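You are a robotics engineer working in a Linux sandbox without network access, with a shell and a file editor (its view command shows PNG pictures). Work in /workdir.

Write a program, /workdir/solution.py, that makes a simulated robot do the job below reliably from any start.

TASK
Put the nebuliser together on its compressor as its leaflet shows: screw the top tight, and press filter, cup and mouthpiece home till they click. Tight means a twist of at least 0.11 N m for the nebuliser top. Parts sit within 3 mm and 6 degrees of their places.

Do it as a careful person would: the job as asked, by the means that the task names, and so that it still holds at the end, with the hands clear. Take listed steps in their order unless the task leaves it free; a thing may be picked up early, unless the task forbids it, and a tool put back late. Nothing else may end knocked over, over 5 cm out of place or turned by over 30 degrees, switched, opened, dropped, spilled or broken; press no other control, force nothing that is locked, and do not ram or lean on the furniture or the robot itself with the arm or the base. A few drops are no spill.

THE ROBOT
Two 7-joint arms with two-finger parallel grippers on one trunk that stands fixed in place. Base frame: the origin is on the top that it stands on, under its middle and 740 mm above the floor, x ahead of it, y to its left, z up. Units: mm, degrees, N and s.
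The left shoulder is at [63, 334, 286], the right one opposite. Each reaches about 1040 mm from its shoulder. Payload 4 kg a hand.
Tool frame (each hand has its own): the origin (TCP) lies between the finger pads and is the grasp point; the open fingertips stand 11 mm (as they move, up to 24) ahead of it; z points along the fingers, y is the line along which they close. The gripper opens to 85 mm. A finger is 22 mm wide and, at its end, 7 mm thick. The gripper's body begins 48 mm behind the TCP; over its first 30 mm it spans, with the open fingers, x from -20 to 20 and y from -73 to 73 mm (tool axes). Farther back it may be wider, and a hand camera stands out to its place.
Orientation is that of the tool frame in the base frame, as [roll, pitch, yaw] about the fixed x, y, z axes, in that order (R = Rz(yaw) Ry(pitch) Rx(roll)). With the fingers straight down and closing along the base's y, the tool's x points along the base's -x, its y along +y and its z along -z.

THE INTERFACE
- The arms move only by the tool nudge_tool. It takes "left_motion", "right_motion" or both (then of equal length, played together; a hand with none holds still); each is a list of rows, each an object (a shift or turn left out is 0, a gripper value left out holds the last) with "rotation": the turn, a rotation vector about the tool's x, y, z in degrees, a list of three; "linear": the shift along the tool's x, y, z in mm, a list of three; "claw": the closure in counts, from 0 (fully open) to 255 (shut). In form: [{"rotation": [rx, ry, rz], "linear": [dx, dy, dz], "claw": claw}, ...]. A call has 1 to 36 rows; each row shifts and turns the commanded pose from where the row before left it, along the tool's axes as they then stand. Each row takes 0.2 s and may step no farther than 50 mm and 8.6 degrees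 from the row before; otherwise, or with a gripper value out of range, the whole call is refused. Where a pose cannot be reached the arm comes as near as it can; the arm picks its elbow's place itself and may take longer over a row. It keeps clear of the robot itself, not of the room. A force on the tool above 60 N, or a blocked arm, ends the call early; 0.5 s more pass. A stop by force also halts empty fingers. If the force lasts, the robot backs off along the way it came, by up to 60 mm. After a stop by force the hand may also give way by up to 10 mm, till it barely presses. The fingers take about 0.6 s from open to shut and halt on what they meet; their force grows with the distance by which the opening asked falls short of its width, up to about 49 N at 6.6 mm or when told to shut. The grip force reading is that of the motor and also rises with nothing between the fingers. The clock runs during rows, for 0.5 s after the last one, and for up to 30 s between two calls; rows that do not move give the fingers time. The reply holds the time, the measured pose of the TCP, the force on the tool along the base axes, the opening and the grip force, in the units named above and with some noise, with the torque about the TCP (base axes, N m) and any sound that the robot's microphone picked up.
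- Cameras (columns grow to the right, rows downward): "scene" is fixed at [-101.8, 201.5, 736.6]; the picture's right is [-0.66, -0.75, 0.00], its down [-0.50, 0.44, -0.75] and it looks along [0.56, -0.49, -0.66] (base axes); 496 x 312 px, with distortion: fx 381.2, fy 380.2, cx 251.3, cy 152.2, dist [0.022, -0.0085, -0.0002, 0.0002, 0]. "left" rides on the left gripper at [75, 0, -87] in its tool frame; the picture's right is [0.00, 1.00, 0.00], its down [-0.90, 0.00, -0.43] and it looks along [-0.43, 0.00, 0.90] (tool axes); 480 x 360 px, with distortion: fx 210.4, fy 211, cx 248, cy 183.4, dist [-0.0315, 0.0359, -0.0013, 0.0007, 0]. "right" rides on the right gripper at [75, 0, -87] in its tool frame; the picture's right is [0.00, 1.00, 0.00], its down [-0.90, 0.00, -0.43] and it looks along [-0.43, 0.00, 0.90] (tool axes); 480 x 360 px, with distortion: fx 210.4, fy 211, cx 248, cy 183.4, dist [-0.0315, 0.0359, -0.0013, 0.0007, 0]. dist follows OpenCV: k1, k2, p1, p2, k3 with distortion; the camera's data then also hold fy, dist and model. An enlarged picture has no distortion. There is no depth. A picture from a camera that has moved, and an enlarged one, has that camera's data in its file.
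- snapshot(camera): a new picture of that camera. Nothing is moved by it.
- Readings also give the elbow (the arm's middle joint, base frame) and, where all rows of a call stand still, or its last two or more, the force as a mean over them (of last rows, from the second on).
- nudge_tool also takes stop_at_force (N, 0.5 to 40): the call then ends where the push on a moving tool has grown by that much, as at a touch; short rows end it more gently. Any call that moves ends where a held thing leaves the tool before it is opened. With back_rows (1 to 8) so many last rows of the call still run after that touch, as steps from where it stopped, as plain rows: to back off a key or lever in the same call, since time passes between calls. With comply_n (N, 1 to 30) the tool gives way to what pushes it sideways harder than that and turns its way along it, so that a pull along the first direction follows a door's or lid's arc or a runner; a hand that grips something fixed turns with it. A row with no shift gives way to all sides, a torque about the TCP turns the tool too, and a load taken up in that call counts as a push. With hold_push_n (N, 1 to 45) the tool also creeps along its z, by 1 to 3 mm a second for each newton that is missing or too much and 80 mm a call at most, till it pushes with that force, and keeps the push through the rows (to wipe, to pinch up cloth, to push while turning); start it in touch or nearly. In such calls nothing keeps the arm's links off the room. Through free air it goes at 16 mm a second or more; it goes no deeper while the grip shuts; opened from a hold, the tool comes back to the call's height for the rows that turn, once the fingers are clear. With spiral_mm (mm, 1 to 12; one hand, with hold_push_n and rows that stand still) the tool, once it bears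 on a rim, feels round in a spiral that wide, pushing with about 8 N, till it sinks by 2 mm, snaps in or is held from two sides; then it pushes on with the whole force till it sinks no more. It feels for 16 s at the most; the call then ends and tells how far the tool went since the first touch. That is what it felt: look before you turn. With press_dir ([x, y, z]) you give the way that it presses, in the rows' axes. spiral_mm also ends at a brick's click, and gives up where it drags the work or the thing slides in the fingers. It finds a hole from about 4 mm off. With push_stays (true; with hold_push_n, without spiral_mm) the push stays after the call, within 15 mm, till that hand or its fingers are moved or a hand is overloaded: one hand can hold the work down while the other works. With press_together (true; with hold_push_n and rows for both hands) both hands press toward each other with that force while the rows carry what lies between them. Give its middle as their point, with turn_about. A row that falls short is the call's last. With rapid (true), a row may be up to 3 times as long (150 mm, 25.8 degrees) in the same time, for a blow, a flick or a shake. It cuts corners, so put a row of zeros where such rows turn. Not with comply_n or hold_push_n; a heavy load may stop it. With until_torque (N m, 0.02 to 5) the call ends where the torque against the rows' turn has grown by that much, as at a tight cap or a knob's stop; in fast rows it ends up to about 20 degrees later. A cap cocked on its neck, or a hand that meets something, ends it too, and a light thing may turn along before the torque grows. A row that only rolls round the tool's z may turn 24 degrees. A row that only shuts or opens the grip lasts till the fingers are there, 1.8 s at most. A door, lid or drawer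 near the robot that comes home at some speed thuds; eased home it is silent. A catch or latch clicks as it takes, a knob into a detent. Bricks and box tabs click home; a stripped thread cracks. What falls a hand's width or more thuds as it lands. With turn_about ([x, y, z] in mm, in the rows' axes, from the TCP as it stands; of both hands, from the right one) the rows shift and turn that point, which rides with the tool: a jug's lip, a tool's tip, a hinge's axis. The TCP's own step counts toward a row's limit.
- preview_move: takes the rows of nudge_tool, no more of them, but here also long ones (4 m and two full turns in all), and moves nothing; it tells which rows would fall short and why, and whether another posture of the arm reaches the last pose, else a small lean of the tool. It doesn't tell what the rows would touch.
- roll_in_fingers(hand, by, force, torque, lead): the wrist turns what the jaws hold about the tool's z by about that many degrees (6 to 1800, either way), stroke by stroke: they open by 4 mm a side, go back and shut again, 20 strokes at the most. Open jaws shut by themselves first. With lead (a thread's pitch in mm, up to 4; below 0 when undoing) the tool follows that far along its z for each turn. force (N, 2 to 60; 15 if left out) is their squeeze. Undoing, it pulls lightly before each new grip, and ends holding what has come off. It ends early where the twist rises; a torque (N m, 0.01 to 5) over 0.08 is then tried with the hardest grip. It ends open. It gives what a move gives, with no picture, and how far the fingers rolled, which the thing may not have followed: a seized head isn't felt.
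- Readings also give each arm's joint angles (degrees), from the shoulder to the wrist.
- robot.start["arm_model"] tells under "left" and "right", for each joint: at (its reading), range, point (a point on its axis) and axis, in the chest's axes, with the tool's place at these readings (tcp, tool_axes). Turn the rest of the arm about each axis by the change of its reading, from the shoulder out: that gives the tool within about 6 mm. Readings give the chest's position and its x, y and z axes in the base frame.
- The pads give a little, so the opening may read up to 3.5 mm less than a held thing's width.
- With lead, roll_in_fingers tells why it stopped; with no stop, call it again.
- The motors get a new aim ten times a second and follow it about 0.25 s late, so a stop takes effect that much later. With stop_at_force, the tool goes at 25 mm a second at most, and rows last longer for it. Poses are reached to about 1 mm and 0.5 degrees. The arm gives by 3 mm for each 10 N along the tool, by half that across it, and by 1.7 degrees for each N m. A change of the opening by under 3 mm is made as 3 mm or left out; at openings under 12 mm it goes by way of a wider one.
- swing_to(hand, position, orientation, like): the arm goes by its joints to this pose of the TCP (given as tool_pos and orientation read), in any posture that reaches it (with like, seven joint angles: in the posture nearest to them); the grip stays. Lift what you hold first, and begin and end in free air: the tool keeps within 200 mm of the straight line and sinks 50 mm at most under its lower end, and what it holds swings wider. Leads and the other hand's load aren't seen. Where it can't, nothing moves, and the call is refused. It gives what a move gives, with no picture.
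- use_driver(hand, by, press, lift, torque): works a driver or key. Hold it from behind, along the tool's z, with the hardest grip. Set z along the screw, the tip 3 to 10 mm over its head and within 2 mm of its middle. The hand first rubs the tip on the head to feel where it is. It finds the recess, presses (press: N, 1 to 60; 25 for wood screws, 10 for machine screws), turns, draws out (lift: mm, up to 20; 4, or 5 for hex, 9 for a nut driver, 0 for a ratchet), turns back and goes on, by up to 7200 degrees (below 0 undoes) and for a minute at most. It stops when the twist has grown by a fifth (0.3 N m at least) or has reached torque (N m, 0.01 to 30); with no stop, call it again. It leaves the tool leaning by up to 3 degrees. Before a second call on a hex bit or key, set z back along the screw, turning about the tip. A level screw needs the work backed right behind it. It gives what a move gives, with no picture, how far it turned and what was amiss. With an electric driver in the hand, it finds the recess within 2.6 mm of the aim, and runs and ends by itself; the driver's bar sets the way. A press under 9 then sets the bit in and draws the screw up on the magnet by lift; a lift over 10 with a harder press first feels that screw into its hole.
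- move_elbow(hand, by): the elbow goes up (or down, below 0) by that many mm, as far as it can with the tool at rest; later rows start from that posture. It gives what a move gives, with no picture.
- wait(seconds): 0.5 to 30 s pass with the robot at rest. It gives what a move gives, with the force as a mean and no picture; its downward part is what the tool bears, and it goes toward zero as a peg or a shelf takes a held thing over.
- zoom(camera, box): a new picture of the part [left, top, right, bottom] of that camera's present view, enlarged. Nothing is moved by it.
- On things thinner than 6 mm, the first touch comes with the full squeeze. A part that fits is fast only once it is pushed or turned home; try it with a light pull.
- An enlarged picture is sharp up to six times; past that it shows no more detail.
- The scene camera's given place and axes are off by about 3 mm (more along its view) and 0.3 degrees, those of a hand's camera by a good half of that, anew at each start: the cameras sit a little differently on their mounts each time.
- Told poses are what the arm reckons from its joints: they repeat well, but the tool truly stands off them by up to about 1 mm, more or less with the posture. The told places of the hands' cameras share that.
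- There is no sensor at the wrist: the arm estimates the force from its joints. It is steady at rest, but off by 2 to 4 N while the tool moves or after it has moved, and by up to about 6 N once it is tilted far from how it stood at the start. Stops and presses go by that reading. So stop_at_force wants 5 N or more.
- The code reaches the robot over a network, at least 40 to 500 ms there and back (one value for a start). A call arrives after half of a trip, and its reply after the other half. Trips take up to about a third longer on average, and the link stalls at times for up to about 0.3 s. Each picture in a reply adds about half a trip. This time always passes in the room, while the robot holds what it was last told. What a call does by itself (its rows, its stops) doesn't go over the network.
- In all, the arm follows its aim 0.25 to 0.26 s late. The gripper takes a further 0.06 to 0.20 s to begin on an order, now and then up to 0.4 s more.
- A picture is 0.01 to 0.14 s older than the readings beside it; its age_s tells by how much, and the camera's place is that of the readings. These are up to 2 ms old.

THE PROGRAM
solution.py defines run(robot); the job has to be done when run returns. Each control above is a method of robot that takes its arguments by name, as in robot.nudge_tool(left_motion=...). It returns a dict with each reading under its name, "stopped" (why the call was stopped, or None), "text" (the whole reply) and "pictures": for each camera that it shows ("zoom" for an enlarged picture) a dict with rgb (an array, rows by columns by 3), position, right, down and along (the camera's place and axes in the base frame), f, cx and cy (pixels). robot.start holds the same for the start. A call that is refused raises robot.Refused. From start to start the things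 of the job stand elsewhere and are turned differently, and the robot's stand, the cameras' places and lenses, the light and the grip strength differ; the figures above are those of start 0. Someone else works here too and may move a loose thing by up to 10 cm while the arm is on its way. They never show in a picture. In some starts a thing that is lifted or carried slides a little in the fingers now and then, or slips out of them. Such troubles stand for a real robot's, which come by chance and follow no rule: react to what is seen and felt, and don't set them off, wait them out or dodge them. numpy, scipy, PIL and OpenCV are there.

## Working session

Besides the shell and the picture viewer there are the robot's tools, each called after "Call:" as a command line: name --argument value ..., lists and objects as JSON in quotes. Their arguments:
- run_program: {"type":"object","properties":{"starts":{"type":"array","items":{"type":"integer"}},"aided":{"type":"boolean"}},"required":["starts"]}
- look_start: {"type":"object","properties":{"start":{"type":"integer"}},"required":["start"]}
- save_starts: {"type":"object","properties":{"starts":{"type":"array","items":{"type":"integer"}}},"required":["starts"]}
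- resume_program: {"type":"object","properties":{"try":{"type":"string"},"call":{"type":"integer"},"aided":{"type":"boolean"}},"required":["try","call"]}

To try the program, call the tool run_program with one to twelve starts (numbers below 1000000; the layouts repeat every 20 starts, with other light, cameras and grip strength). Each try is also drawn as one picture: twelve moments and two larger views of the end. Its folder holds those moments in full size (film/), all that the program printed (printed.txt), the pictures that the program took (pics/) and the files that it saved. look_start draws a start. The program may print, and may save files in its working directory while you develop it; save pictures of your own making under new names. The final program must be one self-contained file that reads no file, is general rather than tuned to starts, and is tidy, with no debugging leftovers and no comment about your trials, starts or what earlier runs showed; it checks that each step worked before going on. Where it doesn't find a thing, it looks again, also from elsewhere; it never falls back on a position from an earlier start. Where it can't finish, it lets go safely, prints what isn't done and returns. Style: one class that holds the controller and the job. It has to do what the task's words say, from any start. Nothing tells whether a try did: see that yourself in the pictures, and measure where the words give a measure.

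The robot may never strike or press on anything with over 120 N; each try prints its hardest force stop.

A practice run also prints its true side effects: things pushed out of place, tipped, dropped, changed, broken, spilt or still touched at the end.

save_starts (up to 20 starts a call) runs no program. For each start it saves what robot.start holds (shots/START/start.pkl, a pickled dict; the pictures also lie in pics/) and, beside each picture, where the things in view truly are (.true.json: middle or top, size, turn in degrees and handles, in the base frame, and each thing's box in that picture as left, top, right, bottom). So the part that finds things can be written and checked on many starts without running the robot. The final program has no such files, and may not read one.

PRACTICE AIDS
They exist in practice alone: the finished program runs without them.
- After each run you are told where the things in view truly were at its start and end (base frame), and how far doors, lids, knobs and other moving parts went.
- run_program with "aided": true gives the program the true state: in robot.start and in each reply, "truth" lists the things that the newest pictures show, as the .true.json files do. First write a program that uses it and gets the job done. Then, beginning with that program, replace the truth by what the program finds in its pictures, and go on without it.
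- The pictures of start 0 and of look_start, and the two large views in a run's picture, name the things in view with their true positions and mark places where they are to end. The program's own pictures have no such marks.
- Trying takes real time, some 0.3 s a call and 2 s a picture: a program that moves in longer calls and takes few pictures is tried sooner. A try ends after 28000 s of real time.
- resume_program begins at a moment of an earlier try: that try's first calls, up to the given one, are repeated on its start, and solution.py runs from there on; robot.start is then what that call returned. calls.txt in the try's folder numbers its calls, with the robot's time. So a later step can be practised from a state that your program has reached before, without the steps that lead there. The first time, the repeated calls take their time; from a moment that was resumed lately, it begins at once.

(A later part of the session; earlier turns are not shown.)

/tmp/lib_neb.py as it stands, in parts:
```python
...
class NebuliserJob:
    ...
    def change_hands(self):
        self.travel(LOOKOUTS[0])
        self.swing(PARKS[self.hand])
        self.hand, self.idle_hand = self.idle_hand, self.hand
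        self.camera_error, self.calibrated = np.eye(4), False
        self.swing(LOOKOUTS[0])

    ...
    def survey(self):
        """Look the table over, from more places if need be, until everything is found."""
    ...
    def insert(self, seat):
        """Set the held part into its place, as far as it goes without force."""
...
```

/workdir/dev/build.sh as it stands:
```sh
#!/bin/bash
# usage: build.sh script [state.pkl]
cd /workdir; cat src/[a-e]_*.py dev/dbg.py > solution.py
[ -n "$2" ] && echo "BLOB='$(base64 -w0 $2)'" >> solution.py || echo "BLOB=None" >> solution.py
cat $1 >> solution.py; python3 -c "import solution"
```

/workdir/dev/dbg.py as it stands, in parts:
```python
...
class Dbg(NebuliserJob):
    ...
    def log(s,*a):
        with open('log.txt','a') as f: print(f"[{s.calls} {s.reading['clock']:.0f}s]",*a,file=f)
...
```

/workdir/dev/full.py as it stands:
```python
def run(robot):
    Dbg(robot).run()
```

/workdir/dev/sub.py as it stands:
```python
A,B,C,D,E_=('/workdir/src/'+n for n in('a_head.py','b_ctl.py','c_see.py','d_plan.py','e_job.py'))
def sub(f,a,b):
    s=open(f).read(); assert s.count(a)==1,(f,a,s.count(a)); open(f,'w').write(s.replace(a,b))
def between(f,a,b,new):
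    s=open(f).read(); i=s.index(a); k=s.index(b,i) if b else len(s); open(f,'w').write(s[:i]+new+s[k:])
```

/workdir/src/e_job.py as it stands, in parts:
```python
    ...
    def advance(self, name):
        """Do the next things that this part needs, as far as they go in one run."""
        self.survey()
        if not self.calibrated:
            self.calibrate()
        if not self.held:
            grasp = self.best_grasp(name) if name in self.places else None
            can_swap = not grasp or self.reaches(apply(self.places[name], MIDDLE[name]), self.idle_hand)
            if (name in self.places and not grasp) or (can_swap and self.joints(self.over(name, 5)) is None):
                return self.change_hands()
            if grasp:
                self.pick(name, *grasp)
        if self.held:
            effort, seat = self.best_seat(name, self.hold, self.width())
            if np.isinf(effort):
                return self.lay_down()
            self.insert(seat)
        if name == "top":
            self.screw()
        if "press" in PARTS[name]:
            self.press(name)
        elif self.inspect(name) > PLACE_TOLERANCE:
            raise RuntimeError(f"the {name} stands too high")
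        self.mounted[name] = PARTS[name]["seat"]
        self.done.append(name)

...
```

```bash
cd /workdir && python3 - <<'E'
import sys; sys.path.insert(0,'dev')
from sub import *
sub(E_,'''in one run."""
        self.survey()
''','''in one run."""
        if self.hand == "left" and not self.held and self.tries % 5 == 0:
            self.change_hands()
        self.survey()
''')
E
cat > dev/sum.sh <<'E'
#!/bin/bash
# sum.sh run : one line of key figures per start
for d in /workdir/runs/$1_start*; do echo -n "$(basename $d | cut -d_ -f2): insp "; grep "FIT insp" $d/log.txt | sed -E 's/  +/ /g; s/\[ /[/g; s/ \]/]/g; s/.*insp (.)... q0?([0-9.]+) \[[^ ]* [^ ]* ([^]]*)\].*/\1\2\/\3/' | tr '\n' ' '; echo -n " spir $(grep -c spir $d/log.txt) snapF $(grep -B1 snap $d/log.txt | grep -v snap | grep -oE '[0-9.]+\] Tz' | tr -d ']Tz' | tr -d '\n') Tz "; awk '/>> screw/{f=1} />> advance mouth/{f=0} f' $d/log.txt | grep -E "nudge.* w 4[345]" | tail -3 | grep -oE "Tz [-0-9.]+" | tr -d 'Tz\n'; echo " minq $(grep -E 'FIT (conf|hold)' $d/log.txt | awk '{print $6,$4,$5}' | sort | head -2 | tr '\n' ' ')"; done
E
chmod +x dev/sum.sh; dev/sum.sh 025; dev/build.sh dev/full.py
```

```text
start1: insp f.80/2.8 f.80/1. [152 224s] FIT insp cup q0.94 [-0. 0.1 1.7] [0. 0. 0.] err [0.4 0.3 0.7] tilt 0/0 yaw -0.1 [166 242s] FIT insp cup q0.90 [-0.1 0.1 0.7] [-0. 0. 0.] err [0.4 0.2 0.7] tilt 0/0 yaw -0.1 b.65/-0. [233 319s] FIT insp top q0.93 [-0.1 0. 4.8] [-0. -0. -0.] err [0.6 -0.1 0.9] tilt 0/0 [298 418s] FIT insp top q0.90 [-0.1 0.1 0.2] [0. -0. 0.] err [0.1 0.6 0.2] tilt 0/0  spir 0 snapF 22.5 20.2  Tz  0.41 0.86 0.93 minq q0.22 hold baff q0.42 hold mout 
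start2: insp f.78/1.8 f.79/0.9 [204 272s] FIT insp cup q0.95 [0.1 0. 1.1] [-0. 0. -0.] err [-1.3 -1. 0.2] tilt 0/0 yaw 0.4 [219 290s] FIT insp cup q0.96 [0. -0.1 0.8] [-0. -0. 0.] err [-1. -1. 0.8] tilt 0/0 yaw 0.5 b.60/1.7 [363 489s] FIT insp top q0.93 [-0. -0. 4.6] [-0. 0. 0.] err [-0.8 -0.9 0.6] tilt 0/0 [498 640s] FIT insp top q0.91 [-0.1 0. 0.5] [-0. 0. 0.] err [-0.8 -0.6 0.7] tilt 0/0 m.56/10.9 m.56/0.3  spir 1 snapF 25.7 25.8 25.0  Tz  0.45 0.83 0.9 minq q0.21 hold baff q0.51 hold mout 
start3: insp f.81/2.6 f.78/0.9 [127 172s] FIT insp cup q0.94 [0.1 -0.1 1.6] [-0. -0. -0.] err [-0.6 0.3 0.7] tilt 0/0 yaw 0.2 [140 188s] FIT insp cup q0.94 [0. -0.2 0.5] [-0. -0. 0.] err [0.4 0.3 0.6] tilt 0/0 yaw 0.2 b.56/1.2 [202 261s] FIT insp top q0.89 [0.1 -0. 4.2] [-0. 0. -0.] err [-0.7 0.2 0.4] tilt 0/0 [269 357s] FIT insp top q0.89 [0.1 -0.1 -0.4] [-0. 0. -0.] err [-0.5 -0.2 -0.3] tilt 0/0 m.72/4.8 m.75/0.2  spir 1 snapF 24.2 14.9 26.9  Tz  0.16 0.79 0.82 minq q0.23 hold baff q0.67 conf comp 
start32: insp f.76/1.4 f.82/1. [146 225s] FIT insp cup q0.92 [0.1 -0.1 0.9] [-0. -0. 0.] err [1.1 1.8 -0.1] tilt 0/0 yaw -0.5 [159 244s] FIT insp cup q0.93 [-0. -0. 0.5] [-0. 0. -0.] err [0.9 1.6 0.4] tilt 0/0 yaw -0.5 b.61/1.4 [220 340s] FIT insp top q0.93 [0. -0. 4.9] [0. -0. 0.] err [0.9 1.4 0.8] tilt 0/0 [283 446s] FIT insp top q0.92 [0.1 -0. 0.1] [0. -0. 0.] err [0.7 1.6 0.1] tilt 0/0 m.88/10.4 m.95/-0.3  spir 0 snapF 13.8 17.0 19.6  Tz  0.16 0.88 0.8 minq q0.28 hold baff q0.68 conf cup 
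start8: insp f.78/1.7 f.85/0.7 [129 215s] FIT insp cup q0.96 [0.1 -0. 1.4] [-0. -0. -0.] err [-0. 0.3 0.4] tilt 0/0 yaw 0.1 [143 238s] FIT insp cup q0.96 [0. -0.1 0.9] [0. -0. -0.] err [0.8 0.2 0.8] tilt 0/0 yaw 0.2 b.60/1.6 [205 334s] FIT insp top q0.93 [-0.1 0. 4.7] [-0. -0. 0.] err [0.1 0.1 0.7] tilt 0/0 [272 455s] FIT insp top q0.89 [-0. -0. 0.1] [-0. 0. -0.] err [0.5 -0.4 0.1] tilt 0/0 m.82/5.7 m.81/0.4  spir 0 snapF 20.3 15.9 17.7  Tz  0.12 0.78 0.95 minq q0.32 hold baff q0.67 conf comp 
```

Call:
run_program --starts '[1,2,4,5,6,7,9,10]' --aided true

```text
start 1: the program ran to its end; ended at 854 s after 758 calls; force stops 0; side effects: none; picture: runs/026_start1/film.png
truly, at the start (base frame, mm): nebuliser compressor middle [356.0, -196.0, 46.0], turned 30.0 degrees; green baffle middle [203.0, -327.0, 28.0], turned 86.0 degrees; yellow air filter middle [424.0, -373.0, 11.0], turned -34.0 degrees; medicine cup middle [149.0, -76.0, 19.0], turned -90.0 degrees; nebuliser top middle [183.0, -186.0, 23.0], turned 21.0 degrees; white mouthpiece middle [223.0, -110.0, 13.0], turned 88.0 degrees; yellow pot lid middle [400.0, 7.0, 6.0], turned -65.0 degrees; teal pot lid middle [469.0, 83.0, 6.0], turned -54.0 degrees; red pot lid middle [398.0, 82.0, 6.0], turned -76.0 degrees; blue pot lid middle [323.0, 8.0, 6.0], turned -87.0 degrees; purple pot lid middle [322.0, 81.0, 6.0], turned -98.0 degrees; nebuliser leaflet middle [612.0, -285.0, 133.0], turned -91.0 degrees; orange pot lid middle [254.0, 9.0, 6.0], turned -109.0 degrees; green pot lid middle [256.0, 80.0, 6.0], turned -120.0 degrees
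truly, at the end (base frame, mm): nebuliser compressor middle [356.0, -196.0, 46.0], turned 30.0 degrees; green baffle middle [439.0, -341.0, 10.0], turned -112.0 degrees; yellow air filter middle [403.0, -188.0, 89.0], turned -4.0 degrees; medicine cup middle [329.0, -221.0, 107.0], turned -30.0 degrees; nebuliser top middle [183.0, -186.0, 23.0], turned 21.0 degrees; white mouthpiece middle [223.0, -110.0, 13.0], turned 88.0 degrees; nebuliser leaflet middle [612.0, -285.0, 133.0], turned -91.0 degrees; yellow pot lid middle [400.0, 7.0, 6.0], turned -65.0 degrees; blue pot lid middle [323.0, 8.0, 6.0], turned -87.0 degrees; orange pot lid middle [254.0, 9.0, 6.0], turned -109.0 degrees; carousel base middle [358.0, 240.0, 41.0], turned -90.0 degrees; red pot lid middle [398.0, 82.0, 6.0], turned -76.0 degrees; teal pot lid middle [469.0, 83.0, 6.0], turned -54.0 degrees; purple pot lid middle [322.0, 81.0, 6.0], turned -98.0 degrees; carousel leaflet middle [627.0, 280.0, 133.0], turned -90.0 degrees; green pot lid middle [256.0, 80.0, 6.0], turned -120.0 degrees
(cup) (cup) (baf) [173] Setback: the baffle has slipped out of the hand.
(baf) (baf) [235] Setback: the baffle has slipped out of the hand.
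[275] Setback: the baffle doesn't sit in its place.
[315] Setback: the baffle doesn't sit in its place.
[355] Setback: the baffle doesn't sit in its place.
[395] Setback: the baffle doesn't sit in its place.
[435] Setback: the baffle doesn't sit in its place.
[475] Setback: the baffle doesn't sit in its place.
[515] Setback: the baffle doesn't sit in its place.
[555] Setback: the baffle doesn't sit in its place.
[595] Setback: the baffle doesn't sit in its place.
[635] Setback: the baffle doesn't sit in its place.
[676] Setback: the baffle doesn't sit in its place.
[716] Setback: the baffle doesn't sit in its place.
[756] Setback: the baffle doesn't sit in its place.
Not done: baffle, top, mouthpiece.

start 2: the program ran to its end; ended at 546 s after 385 calls; force stops 0; side effects: none; picture: runs/026_start2/film.png
truly, at the start (base frame, mm): nebuliser compressor middle [360.0, -162.0, 46.0], turned 139.0 degrees; green baffle middle [293.0, -12.0, 28.0], turned -161.0 degrees; yellow air filter middle [254.0, -370.0, 11.0], turned 117.0 degrees; medicine cup middle [195.0, -113.0, 19.0], turned -146.0 degrees; nebuliser top middle [210.0, -250.0, 23.0], turned 50.0 degrees; white mouthpiece middle [353.0, -379.0, 13.0], turned 137.0 degrees; nebuliser leaflet middle [577.0, -210.0, 133.0], turned -90.0 degrees; yellow pot lid middle [350.0, 57.0, 6.0], turned -65.0 degrees; teal pot lid middle [419.0, 133.0, 6.0], turned -54.0 degrees; red pot lid middle [348.0, 132.0, 6.0], turned -76.0 degrees; blue pot lid middle [273.0, 58.0, 6.0], turned -87.0 degrees; purple pot lid middle [272.0, 131.0, 6.0], turned -98.0 degrees
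truly, at the end (base frame, mm): nebuliser compressor middle [360.0, -162.0, 46.0], turned 139.0 degrees; yellow air filter middle [338.0, -121.0, 89.0], turned 166.0 degrees; medicine cup middle [392.0, -180.0, 107.0], turned -102.0 degrees; nebuliser top middle [392.0, -180.0, 147.0], turned -96.0 degrees; white mouthpiece middle [401.0, -169.0, 170.0], turned 138.0 degrees; nebuliser leaflet middle [577.0, -210.0, 133.0], turned -90.0 degrees; carousel leaflet middle [577.0, 330.0, 133.0], turned -90.0 degrees; carousel base middle [308.0, 290.0, 41.0], turned -90.0 degrees; yellow pot lid middle [350.0, 57.0, 6.0], turned -65.0 degrees; blue pot lid middle [273.0, 58.0, 6.0], turned -87.0 degrees
(cup) (cup) [110] Setback: the cup has slipped out of the hand.
(cup) (mou) [331] Setback: the mouthpiece has slipped out of the hand.
The nebuliser is put together.

start 4: the program ran to its end; ended at 443 s after 335 calls; force stops 0; side effects: none; picture: runs/026_start4/film.png
truly, at the start (base frame, mm): nebuliser compressor middle [407.0, -98.0, 46.0], turned 154.0 degrees; green baffle middle [268.0, -40.0, 28.0], turned -52.0 degrees; yellow air filter middle [249.0, -110.0, 11.0], turned 12.0 degrees; medicine cup middle [309.0, -267.0, 19.0], turned -87.0 degrees; nebuliser top middle [444.0, -234.0, 23.0], turned 125.0 degrees; white mouthpiece middle [191.0, -69.0, 13.0], turned 106.0 degrees; yellow pot lid middle [400.0, 107.0, 6.0], turned -65.0 degrees; nebuliser leaflet middle [629.0, -146.0, 133.0], turned -91.0 degrees; teal pot lid middle [469.0, 183.0, 6.0], turned -54.0 degrees; blue pot lid middle [323.0, 108.0, 6.0], turned -87.0 degrees; red pot lid middle [398.0, 182.0, 6.0], turned -76.0 degrees; purple pot lid middle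 [322.0, 181.0, 6.0], turned -98.0 degrees; orange pot lid middle [254.0, 109.0, 6.0], turned -109.0 degrees; green pot lid middle [256.0, 180.0, 6.0], turned -120.0 degrees
truly, at the end (base frame, mm): nebuliser compressor middle [407.0, -98.0, 46.0], turned 154.0 degrees; green baffle middle [442.0, -106.0, 126.0], turned -65.0 degrees; yellow air filter middle [374.0, -64.0, 89.0], turned 30.0 degrees; medicine cup middle [443.0, -107.0, 107.0], turned -87.0 degrees; nebuliser top middle [443.0, -107.0, 147.0], turned -76.0 degrees; white mouthpiece middle [449.0, -94.0, 170.0], turned 154.0 degrees; nebuliser leaflet middle [629.0, -146.0, 133.0], turned -91.0 degrees; carousel base middle [358.0, 340.0, 41.0], turned -90.0 degrees; carousel leaflet middle [627.0, 380.0, 133.0], turned -90.0 degrees; yellow pot lid middle [400.0, 107.0, 6.0], turned -65.0 degrees; purple pot lid middle [322.0, 181.0, 6.0], turned -98.0 degrees; red pot lid middle [398.0, 182.0, 6.0], turned -76.0 degrees; green pot lid middle [256.0, 180.0, 6.0], turned -120.0 degrees; blue pot lid middle [323.0, 108.0, 6.0], turned -87.0 degrees
(cup) (mou) The nebuliser is put together.

start 5: the program ran to its end; ended at 721 s after 424 calls; force stops 0; side effects: none; picture: runs/026_start5/film.png
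truly, at the start (base frame, mm): nebuliser compressor middle [323.0, -256.0, 46.0], turned -89.0 degrees; green baffle middle [179.0, -305.0, 28.0], turned 127.0 degrees; yellow air filter middle [188.0, -135.0, 11.0], turned -19.0 degrees; medicine cup middle [199.0, -32.0, 19.0], turned -124.0 degrees; nebuliser top middle [310.0, -92.0, 23.0], turned 74.0 degrees; white mouthpiece middle [203.0, -384.0, 13.0], turned -118.0 degrees; nebuliser leaflet middle [549.0, -226.0, 133.0], turned -90.0 degrees; yellow pot lid middle [350.0, 57.0, 6.0], turned -65.0 degrees; blue pot lid middle [273.0, 58.0, 6.0], turned -87.0 degrees; red pot lid middle [348.0, 132.0, 6.0], turned -76.0 degrees; teal pot lid middle [419.0, 133.0, 6.0], turned -54.0 degrees; orange pot lid middle [204.0, 59.0, 6.0], turned -109.0 degrees; purple pot lid middle [272.0, 131.0, 6.0], turned -98.0 degrees; green pot lid middle [206.0, 130.0, 6.0], turned -120.0 degrees
truly, at the end (base frame, mm): nebuliser compressor middle [323.0, -256.0, 46.0], turned -89.0 degrees; green baffle middle [314.0, -220.0, 126.0], turned 174.0 degrees; yellow air filter middle [308.0, -300.0, 89.0], turned -93.0 degrees; medicine cup middle [314.0, -220.0, 107.0], turned -28.0 degrees; nebuliser top middle [314.0, -220.0, 147.0], turned -135.0 degrees; white mouthpiece middle [300.0, -220.0, 170.0], turned -89.0 degrees; nebuliser leaflet middle [549.0, -226.0, 133.0], turned -90.0 degrees; yellow pot lid middle [350.0, 57.0, 6.0], turned -65.0 degrees; blue pot lid middle [273.0, 58.0, 6.0], turned -87.0 degrees
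(cup) (baf) (hands changed)
(mou) [340] Setback: there is no free way for the arm.
(mou) (mou) The nebuliser is put together.

start 6: the program ran to its end; ended at 698 s after 490 calls; force stops 0; side effects: none; picture: runs/026_start6/film.png
truly, at the start (base frame, mm): nebuliser compressor middle [305.0, -91.0, 46.0], turned -9.0 degrees; green baffle middle [203.0, -252.0, 28.0], turned -132.0 degrees; yellow air filter middle [382.0, -258.0, 11.0], turned 121.0 degrees; medicine cup middle [244.0, -393.0, 19.0], turned 40.0 degrees; nebuliser top middle [167.0, -387.0, 23.0], turned 112.0 degrees; white mouthpiece middle [298.0, -215.0, 13.0], turned 100.0 degrees; nebuliser leaflet middle [537.0, -141.0, 133.0], turned -90.0 degrees; teal pot lid middle [419.0, 133.0, 6.0], turned -54.0 degrees; yellow pot lid middle [350.0, 57.0, 6.0], turned -65.0 degrees; red pot lid middle [348.0, 132.0, 6.0], turned -76.0 degrees; blue pot lid middle [273.0, 58.0, 6.0], turned -87.0 degrees; carousel leaflet middle [577.0, 330.0, 133.0], turned -90.0 degrees; purple pot lid middle [272.0, 131.0, 6.0], turned -98.0 degrees
truly, at the end (base frame, mm): nebuliser compressor middle [305.0, -91.0, 46.0], turned -11.0 degrees; yellow air filter middle [345.0, -115.0, 89.0], turned 125.0 degrees; medicine cup middle [268.0, -92.0, 107.0], turned 168.0 degrees; nebuliser top middle [268.0, -92.0, 147.0], turned 11.0 degrees; white mouthpiece middle [266.0, -105.0, 171.0], turned -11.0 degrees; nebuliser leaflet middle [537.0, -141.0, 133.0], turned -90.0 degrees; carousel leaflet middle [577.0, 330.0, 133.0], turned -90.0 degrees; carousel base middle [308.0, 290.0, 41.0], turned -90.0 degrees; yellow pot lid middle [350.0, 57.0, 6.0], turned -65.0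 degrees; blue pot lid middle [273.0, 58.0, 6.0], turned -87.0 degrees
[86] Setback: the cup is no longer where it was.
(cup) (cup) [215] Setback: the baffle doesn't sit in its place.
[223] Setback: the baffle is no longer where it was.
[258] Setback: the baffle doesn't sit in its place.
[266] Setback: the baffle is no longer where it was.
(mou) (mou) The nebuliser is put together.

start 7: the program ran to its end; ended at 933 s after 580 calls; force stops 0; side effects: none; picture: runs/026_start7/film.png
truly, at the start (base frame, mm): nebuliser compressor middle [294.0, -161.0, 46.0], turned 162.0 degrees; green baffle middle [236.0, -38.0, 28.0], turned -80.0 degrees; yellow air filter middle [308.0, -280.0, 11.0], turned -26.0 degrees; medicine cup middle [141.0, -180.0, 19.0], turned 46.0 degrees; nebuliser top middle [191.0, -413.0, 23.0], turned -40.0 degrees; white mouthpiece middle [283.0, -355.0, 13.0], turned 148.0 degrees; nebuliser leaflet middle [535.0, -151.0, 133.0], turned -85.0 degrees; teal pot lid middle [419.0, 133.0, 6.0], turned -54.0 degrees; yellow pot lid middle [350.0, 57.0, 6.0], turned -65.0 degrees; red pot lid middle [348.0, 132.0, 6.0], turned -76.0 degrees; blue pot lid middle [273.0, 58.0, 6.0], turned -87.0 degrees; carousel leaflet middle [577.0, 330.0, 133.0], turned -90.0 degrees; purple pot lid middle [272.0, 131.0, 6.0], turned -98.0 degrees
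truly, at the end (base frame, mm): nebuliser compressor middle [266.0, -146.0, 46.0], turned 158.0 degrees; yellow air filter middle [232.0, -115.0, 89.0], turned 102.0 degrees; medicine cup middle [303.0, -153.0, 107.0], turned -24.0 degrees; nebuliser top middle [303.0, -153.0, 147.0], turned -152.0 degrees; white mouthpiece middle [308.0, -140.0, 170.0], turned 158.0 degrees; nebuliser leaflet middle [535.0, -151.0, 133.0], turned -85.0 degrees; carousel leaflet middle [577.0, 330.0, 133.0], turned -90.0 degrees; carousel base middle [308.0, 290.0, 41.0], turned -90.0 degrees; yellow pot lid middle [350.0, 57.0, 6.0], turned -65.0 degrees; blue pot lid middle [273.0, 58.0, 6.0], turned -87.0 degrees; orange pot lid middle [204.0, 59.0, 6.0], turned -109.0 degrees
[49] Setback: the compressor is no longer where it was.
(hands changed)
(cup) (cup) (cup) (cup) (hands changed)
[310] Setback: the baffle doesn't sit in its place.
[318] Setback: the baffle is no longer where it was.
(mou) The nebuliser is put together.

start 9: the program ran to its end; ended at 536 s after 393 calls; force stops 0; side effects: none; picture: runs/026_start9/film.png
truly, at the start (base frame, mm): nebuliser compressor middle [374.0, -94.0, 46.0], turned -80.0 degrees; green baffle middle [364.0, -287.0, 28.0], turned 105.0 degrees; yellow air filter middle [266.0, -217.0, 11.0], turned -167.0 degrees; medicine cup middle [173.0, -354.0, 19.0], turned -12.0 degrees; nebuliser top middle [166.0, -289.0, 23.0], turned 100.0 degrees; white mouthpiece middle [203.0, -141.0, 13.0], turned 89.0 degrees; nebuliser leaflet middle [571.0, -211.0, 133.0], turned -92.0 degrees; yellow pot lid middle [350.0, 57.0, 6.0], turned -65.0 degrees; teal pot lid middle [419.0, 133.0, 6.0], turned -54.0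 degrees; blue pot lid middle [273.0, 58.0, 6.0], turned -87.0 degrees; red pot lid middle [348.0, 132.0, 6.0], turned -76.0 degrees
truly, at the end (base frame, mm): nebuliser compressor middle [322.0, -69.0, 46.0], turned -82.0 degrees; green baffle middle [309.0, -35.0, 126.0], turned 142.0 degrees; yellow air filter middle [312.0, -115.0, 89.0], turned -129.0 degrees; medicine cup middle [309.0, -34.0, 107.0], turned -22.0 degrees; nebuliser top middle [309.0, -34.0, 147.0], turned -43.0 degrees; white mouthpiece middle [296.0, -36.0, 169.0], turned -83.0 degrees; nebuliser leaflet middle [571.0, -211.0, 133.0], turned -92.0 degrees; carousel leaflet middle [577.0, 330.0, 133.0], turned -90.0 degrees; carousel base middle [308.0, 290.0, 41.0], turned -90.0 degrees; yellow pot lid middle [350.0, 57.0, 6.0], turned -65.0 degrees; blue pot lid middle [273.0, 58.0, 6.0], turned -87.0 degrees
[41] Setback: the compressor is no longer where it was.
(cup) (cup) (mou) (mou) The nebuliser is put together.

start 10: the program ran to its end; ended at 503 s after 384 calls; force stops 0; side effects: none; picture: runs/026_start10/film.png
truly, at the start (base frame, mm): nebuliser compressor middle [438.0, -154.0, 46.0], turned -90.0 degrees; green baffle middle [301.0, -23.0, 28.0], turned 91.0 degrees; yellow air filter middle [409.0, -319.0, 11.0], turned 71.0 degrees; medicine cup middle [292.0, -222.0, 19.0], turned -33.0 degrees; nebuliser top middle [240.0, -348.0, 23.0], turned 9.0 degrees; white mouthpiece middle [247.0, -117.0, 13.0], turned -126.0 degrees; nebuliser leaflet middle [621.0, -233.0, 133.0], turned -89.0 degrees; yellow pot lid middle [400.0, 57.0, 6.0], turned -65.0 degrees; blue pot lid middle [323.0, 58.0, 6.0], turned -87.0 degrees; teal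 pot lid middle [469.0, 133.0, 6.0], turned -54.0 degrees; red pot lid middle [398.0, 132.0, 6.0], turned -76.0 degrees; purple pot lid middle [322.0, 131.0, 6.0], turned -98.0 degrees; orange pot lid middle [254.0, 59.0, 6.0], turned -109.0 degrees
truly, at the end (base frame, mm): nebuliser compressor middle [438.0, -154.0, 46.0], turned -90.0 degrees; green baffle middle [429.0, -118.0, 126.0], turned 76.0 degrees; yellow air filter middle [422.0, -198.0, 89.0], turned 42.0 degrees; medicine cup middle [430.0, -118.0, 107.0], turned -30.0 degrees; nebuliser top middle [430.0, -118.0, 147.0], turned -140.0 degrees; white mouthpiece middle [416.0, -118.0, 169.0], turned -89.0 degrees; nebuliser leaflet middle [621.0, -233.0, 133.0], turned -89.0 degrees; carousel base middle [358.0, 290.0, 41.0], turned -90.0 degrees; yellow pot lid middle [400.0, 57.0, 6.0], turned -65.0 degrees; blue pot lid middle [323.0, 58.0, 6.0], turned -87.0 degrees; orange pot lid middle [254.0, 59.0, 6.0], turned -109.0 degrees; carousel leaflet middle [627.0, 330.0, 133.0], turned -90.0 degrees
(cup) (cup) (mou) (mou) [324] Setback: swing_to was refused: it found no way there; nothing moved.
(mou) The nebuliser is put together.
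```

```bash
cd /workdir && wc -l src/*.py && cat src/a_head.py
```

```text
  340 src/a_head.py
  139 src/b_ctl.py
  197 src/c_see.py
  141 src/d_plan.py
  295 src/e_job.py
 1112 total
"""Assemble the nebuliser on its compressor: filter, cup, baffle, top, mouthpiece.

Things are located by fitting their outlines to pictures of the working hand's camera.
Poses are 4 x 4 matrices in the base frame, in mm and degrees. A part's own frame has
its origin under its middle and z along its axis, as it stands in the finished device.
"""
import contextlib
import itertools

import cv2
import numpy as np
from scipy.spatial.transform import Rotation

X, Y, Z = np.eye(3)


def shift(*offset):
    pose = np.eye(4)
    pose[:3, 3] = np.hstack(offset)
    return pose


def up(height):
    return shift(0, 0, height)


def turn(axis, degrees=1.0):
    pose = np.eye(4)
    pose[:3, :3] = cv2.Rodrigues(np.radians(degrees) * np.asarray(axis, float))[0]
    return pose


def inverse(pose):
    return np.linalg.inv(pose)


def apply(pose, points):
    return np.asarray(points, float) @ pose[:3, :3].T + pose[:3, 3]


def length(vectors):
    return np.linalg.norm(vectors, axis=-1)


def unit(vectors):
    return vectors / np.maximum(length(vectors), 1e-9)[..., None]


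def bearing(vector):
    return np.degrees(np.arctan2(vector[1], vector[0]))


def angle_between(first, second):
    return np.degrees(np.arccos(np.clip(first @ second, -1, 1)))


def rotation_vector(pose):
    return Rotation.from_matrix(pose[:3, :3]).as_rotvec(degrees=True)


def hand_down(heading, lean=0.0):
    """Fingers down and leaning toward the heading; the camera is on the side away from it."""
    return turn(Z, heading) @ turn(Y, 180 - lean)


def lathe(*profile, sides=40, centre=(0, 0), phase=0):
    """Corners of the convex solid with these (radius, height) rings."""
    angles = np.radians(phase + np.arange(sides) * 360 / sides)
    ring = np.c_[np.cos(angles), np.sin(angles), np.zeros(sides)]
    return np.vstack([radius * ring + (*centre, height) for radius, height in profile])


def block(centre, half, rounding=0.0):
    """Corners of a box, with rounded edges if asked."""
    angles = np.radians(np.linspace(0, 90, 5 if rounding else 1))
    bulge = np.array([(np.cos(a) * np.cos(b), np.sin(a) * np.cos(b), np.sin(b)) for a in angles for b in angles])
    corner = np.array(half) + rounding * (bulge - 1)
    return np.vstack([centre + signs * corner for signs in itertools.product((-1, 1), repeat=3)])


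# Each thing as a union of convex pieces.
DECK = 78.0
HOUSING = block((0, 0, DECK / 2), (80, 60, DECK / 2), 12)
SWITCH = (44, 29, 79.4)
SHAPES = {
    "compressor": [lathe((20.8, 78), (20.8, 92), sides=6, centre=(-36, -8), phase=30),
                   lathe((13, 78), (13, 86.9), centre=(44, -16)), block(SWITCH, (11.9, 6.9, 1.4), 0.6)],
    "filter": [lathe((8.5, 0), (8.5, 8)), lathe((13.3, 8), (13.3, 20), (12.3, 21))],
    "cup": [lathe((15.2, 0), (15.2, 15), sides=6), lathe((14.6, 15), (19, 19.7), (19, 57), (18.2, 58))],
    "baffle": [lathe((13.4, 0), (13.4, 1.9), (7.4, 12)), lathe((7.4, 12), (7.4, 26), (6, 30)),
               lathe((6, 30), (6, 53.5), (4.5, 56))],
    "top": [lathe((22.5, 0), (22.5, 16)), lathe((10.9, 16), (10.9, 44), (9.6, 45))],
    "mouthpiece": [lathe((14.5, 0), (14.5, 31), (10.5, 36)), block((0, -21, 27), (10.7, 21, 5), 3)],
}
MIDDLE = {"compressor": (0, 0, 78), "filter": (0, 0, 13), "cup": (0, 0, 30), "baffle": (0, 0, 24),
          "top": (0, 0, 18), "mouthpiece": (0, -8, 20)}

# The ways in which a part can lie on the table: (tilt of its axis, spin about it).
RESTS = {
    "filter": [(0, 0), (180, 0), (90, 0), (62, 0)],
    "cup": [(90, 0), (90, 20), (90, 40), (0, 0), (180, 0)],
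    "baffle": [(0, 0), (98.2, 0)],
    "top": [(0, 0), (112.5, 0), (90, 0), (180, 0)],
    "mouthpiece": [(90, 86), (90, -86), (0, 0), (180, 0), (51, 0), (90, 165), (90, 195)],
}

# The parts in the leaflet's order.
#   seat    pose on the compressor
#   entry   height over the seat at which the part first meets what takes it
#   play    height over the seat below which it has gone in
#   sunk    how many of its pieces are then out of sight
#   period  turn after which it fits again, 0 if it is round
#   rock    tilt from which it safely falls back onto its foot
#   press   opening of the fingers that press it home
#   grips   (point on the part, width, how far the fingertips pass the point, headings if not any will do)
PARTS = {
    "filter": {"seat": shift(44, -16, 78.5), "entry": 9, "play": 5, "sunk": 1, "period": 0, "rock": 15, "press": 0,
               "grips": [((0, 0, 14.5), 27, 7, None)]},
    "cup": {"seat": shift(-36, -8, 78) @ turn(Z, 30), "entry": 14, "play": 8, "sunk": 1, "period": 60, "rock": 10,
            "press": 28, "grips": [((0, 0, 39), 38, 9, None)]},
    "baffle": {"seat": shift(-36, -8, 98), "entry": 38, "play": 5, "sunk": 2, "period": 0, "rock": 15,
               "grips": [((0, 0, 48), 12, 7, None)]},
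    "top": {"seat": shift(-36, -8, 124.5), "entry": 12, "play": 8, "sunk": 0, "period": 0, "rock": 28,
            "grips": [((0, 0, 9), 45, 7, None), ((0, 0, 35), 22, 8, None)]},
    "mouthpiece": {"seat": shift(-36, -8, 151.5), "entry": 18, "play": 14, "sunk": 0, "period": 360, "rock": 15,
                   "press": 0, "grips": [((0, 1, 20), 28, 9, (75, 105, 255, 285)), ((0, -13.7, 25), 56, 7, (0, 180))]},
}
CUP_FACET = 30.0
THREAD_TURN = 540.0
THREAD_LEAD = 3.0
TIGHT_TWIST = 0.5
PRESS_LIMIT = 52.0
PLACE_TOLERANCE = 2.5
TURN_TOLERANCE = 3.5
MOST_TRIES = 16

TABLE = ((-20, 570), (-520, 170))
# What the hands keep out of: the trunk, the camera's mast, the wall and the workplace on the left.
SURROUNDINGS = [(shift(0, 0, 0), (72, 45, 130)), (shift(-40, 20, 0), (60, 45, 1000)),
                (shift(850, 0, 0), (200, 1500, 1500)), (shift(0, 480, 0), (1500, 200, 1500)),
                (shift(0, 330, 0), (1500, 200, 90)), (shift(564, 330, 43) @ turn(Y, 28), (100, 260, 205))]
PARKS = {"left": shift(330, 380, 400) @ hand_down(70), "right": shift(250, -640, 400) @ hand_down(150)}
LOOKOUTS = [shift(400, -200, 320) @ hand_down(180), shift(230, -110, 290) @ hand_down(180),
            shift(290, -360, 290) @ hand_down(180), shift(330, 0, 310) @ hand_down(200),
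            shift(400, -350, 310) @ hand_down(120), shift(170, -130, 260) @ hand_down(240)]
MAX_ZOOM = 6.0
SPOT_HEIGHT = 16.0
GOOD_FIT = 0.68
FAIR_FIT = 0.5
JAW_PLAY = 13.0
HOVER = 70.0
LIFT = 35.0


def project(picture, points):
    local = apply(inverse(picture["pose"]), points)
    return picture["f"] * local[..., :2] / np.maximum(local[..., 2:], 5) + picture["centre"]


def sight(picture, pixel, height):
    """The point at this height that the pixel shows."""
    origin = picture["pose"][:3, 3]
    ray = picture["pose"][:3, :3] @ np.r_[(pixel - picture["centre"]) / picture["f"], 1]
    return origin + ray * (height - origin[2]) / min(ray[2], -1e-3)


def sample(image, pixels, interpolation=cv2.INTER_LINEAR):
    return cv2.remap(image, pixels.astype(np.float32), None, interpolation, borderMode=cv2.BORDER_REPLICATE)


def outline(picture, layers, pose, screens=(), spacing=4.0):
    """Points, pixels and outward normals along the visible outlines, and the share that is visible.

    Each layer is a union of convex pieces and hides the layers after it; screens hide them all.
    """
    def hull(corners):
        pixels = project(picture, corners)
        order = cv2.convexHull(pixels.astype(np.float32), returnPoints=False)[:, 0]
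        order = np.r_[order, order[0]]
        sides = np.diff(pixels[order], axis=0)
        normals = unit(sides[:, ::-1] * (1, -1))
        return corners[order], np.r_[0, np.cumsum(length(sides))], normals, (pixels[order[1:]] * normals).sum(1)

    hulls = [hull(corners) for corners in screens]
    found = []
    for layer in layers:
        own = [hull(apply(pose, corners)) for corners in layer]
        hulls += own
        for corners, run, normals, _ in own:
            stations = np.arange(0, run[-1], max(spacing, run[-1] / 400))
            points = np.column_stack([np.interp(stations, run, column) for column in corners.T])
            pixels = project(picture, points)
            seen = ((pixels > 4) & (pixels < picture["size"] - 5)).all(1)
            outer = np.ones(len(points), bool)
            for index, (other, _, sides, offsets) in enumerate(hulls):
                if other is not corners:
                    keep = seen if index < len(screens) else outer
                    keep &= (pixels @ sides.T - offsets).max(1) > 1
            facing = normals[np.searchsorted(run, stations, "right") - 1]
            found.append(np.c_[points, pixels, facing, seen][outer])
    found = np.vstack(found)
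    visible = found[found[:, 7] > 0]
    return visible[:, :3], visible[:, 3:5], visible[:, 5:7], len(visible) / len(found)


def nearest_edges(picture, pixels, normals, reach):
    """How far along each normal the likeliest edge lies, and how surely it is one and not a shadow's."""
    steps = np.arange(-reach - 5, reach + 5.1, 0.5)
    profile = sample(picture["tone"], pixels[:, None] + steps[:, None] * normals[:, None], cv2.INTER_CUBIC)
    slope = length(profile[:, 4:] - profile[:, :-4]) / (2 * picture["grain"])
    before, here, after, steps = slope[:, 7:-9], slope[:, 8:-8], slope[:, 9:-7], steps[10:-10]
    crisp = (here >= np.maximum(before, after)) * (here - 2 * np.minimum(slope[:, :-16], slope[:, 16:]))
    merit = np.minimum(crisp, 8 + 0.05 * crisp) * np.exp(-(steps / reach) ** 2)
    best = np.arange(len(pixels)), merit.argmax(1)
    bend = np.minimum(before[best] - 2 * here[best] + after[best], -1e-6)
    misses = steps[best[1]] + np.clip((before[best] - after[best]) / (4 * bend), -0.5, 0.5)
    return misses, np.clip(crisp[best] / 2 - 0.25, 0, 1)


def edge_maps(picture):
    """Evidence of crisp edges at a third of the picture's size, for eight directions of the normal."""
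    across, down = (cv2.Sobel(picture["tone"], -1, *order, scale=0.125) for order in ((1, 0), (0, 1)))
    angles = np.arange(8, dtype=np.float32) * np.pi / 8
    slopes = [length(np.cos(angle) * across + np.sin(angle) * down) / picture["grain"] for angle in angles]
    maps = []
    for index, slope in enumerate(slopes):
        soft = cv2.morphologyEx(slope, cv2.MORPH_OPEN, cv2.getStructuringElement(cv2.MORPH_ELLIPSE, (9, 9)))
        evidence = np.clip((slope - 2 * soft - 1.5 * slopes[index - 4] - 1) / 3, 0, 1)
        evidence = cv2.dilate(cv2.GaussianBlur(evidence, (0, 0), 1), np.ones((5, 5)))
        maps.append(cv2.GaussianBlur(evidence, (0, 0), 2)[::3, ::3])
    return maps


def tint(picture, name):
    """How much each pixel looks like the thing, or like its switch for the compressor."""
    colour = picture["tone"] - np.log(cv2.medianBlur(picture["rgb"], 75) + np.float32(25))
    red, green, blue = np.moveaxis(colour, 2, 0)
    if name in ("compressor", "baffle"):
        return green - np.maximum(red, blue)
    if name == "filter":
        return np.minimum(red, green) - blue
    if name == "top":
        return blue - np.maximum(red, green)
    if name == "clutter":
        return np.ptp(colour, axis=2) - 0.3
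    vivid = cv2.dilate(np.uint8(np.ptp(colour, axis=2) > 0.4), np.ones((7, 7)))
    return np.minimum(length(cv2.Laplacian(picture["tone"], -1, ksize=3)), 0.25) * (1 - vivid)


def tallness(name):
    return np.vstack(SHAPES[name])[:, 2].max()


def lowest(name, pose):
    return apply(pose, HOUSING if name == "compressor" else np.vstack(SHAPES[name]))[:, 2].min()


def grounded(name, pose):
    """The pose, brought into touch with the table or the compressor's deck if it is nearly so."""
    drop = min(-lowest(name, pose), DECK - lowest(name, pose), key=abs)
    return up(drop) @ pose if abs(drop) < 5 else pose


def resting(name, place, heading, tilt, spin):
    """The pose of a part that lies on this place with its middle over it."""
    pose = shift(place) @ turn(Z, heading) @ turn(X, tilt) @ turn(Z, spin) @ inverse(shift(MIDDLE[name]))
    return up(place[2] - lowest(name, pose)) @ pose


def levelled(name, pose):
    """The pose without that turn about its own axis which makes no odds to the fingers."""
    if PARTS[name]["period"] == 360:
        return pose
    return pose @ turn(Z, bearing(pose[2] if abs(pose[2, 2]) < 0.99 else pose[0]))


def gap(name, first, second):
    """How far apart two poses put a thing, at the point where they differ most."""
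    corners = np.vstack(SHAPES[name])
    return length(apply(first, corners) - apply(second, corners)).max()


def leeway(frame, shifts, turns, axis=Z, spin=0.0):
    """Covariance of a pose: spreads along and about the frame's axes, and about one more axis."""
    spread = np.zeros((6, 7))
    spread[:3, :3] = frame[:3, :3] * shifts
    spread[3:, 3:] = np.c_[frame[:3, :3] * turns, axis * spin]
    return spread @ spread.T


def fingertip(width):
    """How far the fingertips stand ahead of the TCP at this opening."""
    return np.sqrt(57.0 ** 2 - (width / 2 - 6.1) ** 2) - 32.9


def lowest_fingertip(tool, width):
    return apply(tool, block((0, 0, fingertip(width)), (11, width / 2 + 10, 0)))[:, 2].min()


def hand_blocks(width):
    """The pieces of the gripper that its camera sees, in the tool frame."""
    half, tip = width / 2, fingertip(width)
    finger = [block((0, half + 6, tip - 19), (11.5, 6.8, 20)), block((0, half + 18, tip - 58), (18, 22, 20))]
    return finger + [piece * (1, -1, 1) for piece in finger] + [block((0, 0, -62), (20, 45, 14))]


def hand_spheres(width):
    """Spheres (x, y, z, radius) in the tool frame that cover the hand, its cameras and the wrist."""
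    half, tip = width / 2, fingertip(width)
    finger = [(x, half + 3.5, tip - z, 3.5) for x in (-8, 0, 8) for z in (3, 11, 19, 27, 35)]
    finger += [(0, half + 6.5, tip - z, 7) for z in (13, 23, 33)]
    finger += [(0, half + 15, tip - 50, 18), (0, (half + 70) / 2, tip / 2 - 58, 22), (0, 55, -68, 23)]
    body = [(0, 0, -72, 25), (0, 28, -85, 28), (0, -28, -85, 28), (-40, 0, -104, 28), (80, 0, -102, 26)]
    body += [(58, y, -155, 28) for y in (-25, 0, 25)] + [(0, 0, -z, 52) for z in range(135, 320, 36)]
    return np.array(finger + [(x, -y, z, radius) for x, y, z, radius in finger] + body)


def solid(pose, *size):
    """An obstacle about this pose: a cylinder (radius, half height) or a box (three half sizes)."""
    return inverse(pose), np.array(size, float)


def bounding_solid(pose, corners):
    middle, half = (corners.max(0) + corners.min(0)) / 2, np.ptp(corners, axis=0) / 2
    is_round = abs(half[0] - half[1]) < 0.15 * half[0]
    return solid(pose @ shift(middle), *((half[:2].max(), half[2]) if is_round else half))


def clearance(spheres, solids):
    least = np.inf
    for into, size in solids:
        local = np.abs(apply(into, spheres[:, :3]))
        if len(size) == 2:
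            local = np.column_stack([np.hypot(local[:, 0], local[:, 1]), local[:, 2]])
        beyond = local - size
        distance = length(np.maximum(beyond, 0)) + np.minimum(beyond.max(1), 0)
        least = min(least, (distance - spheres[:, 3]).min())
    return least
```

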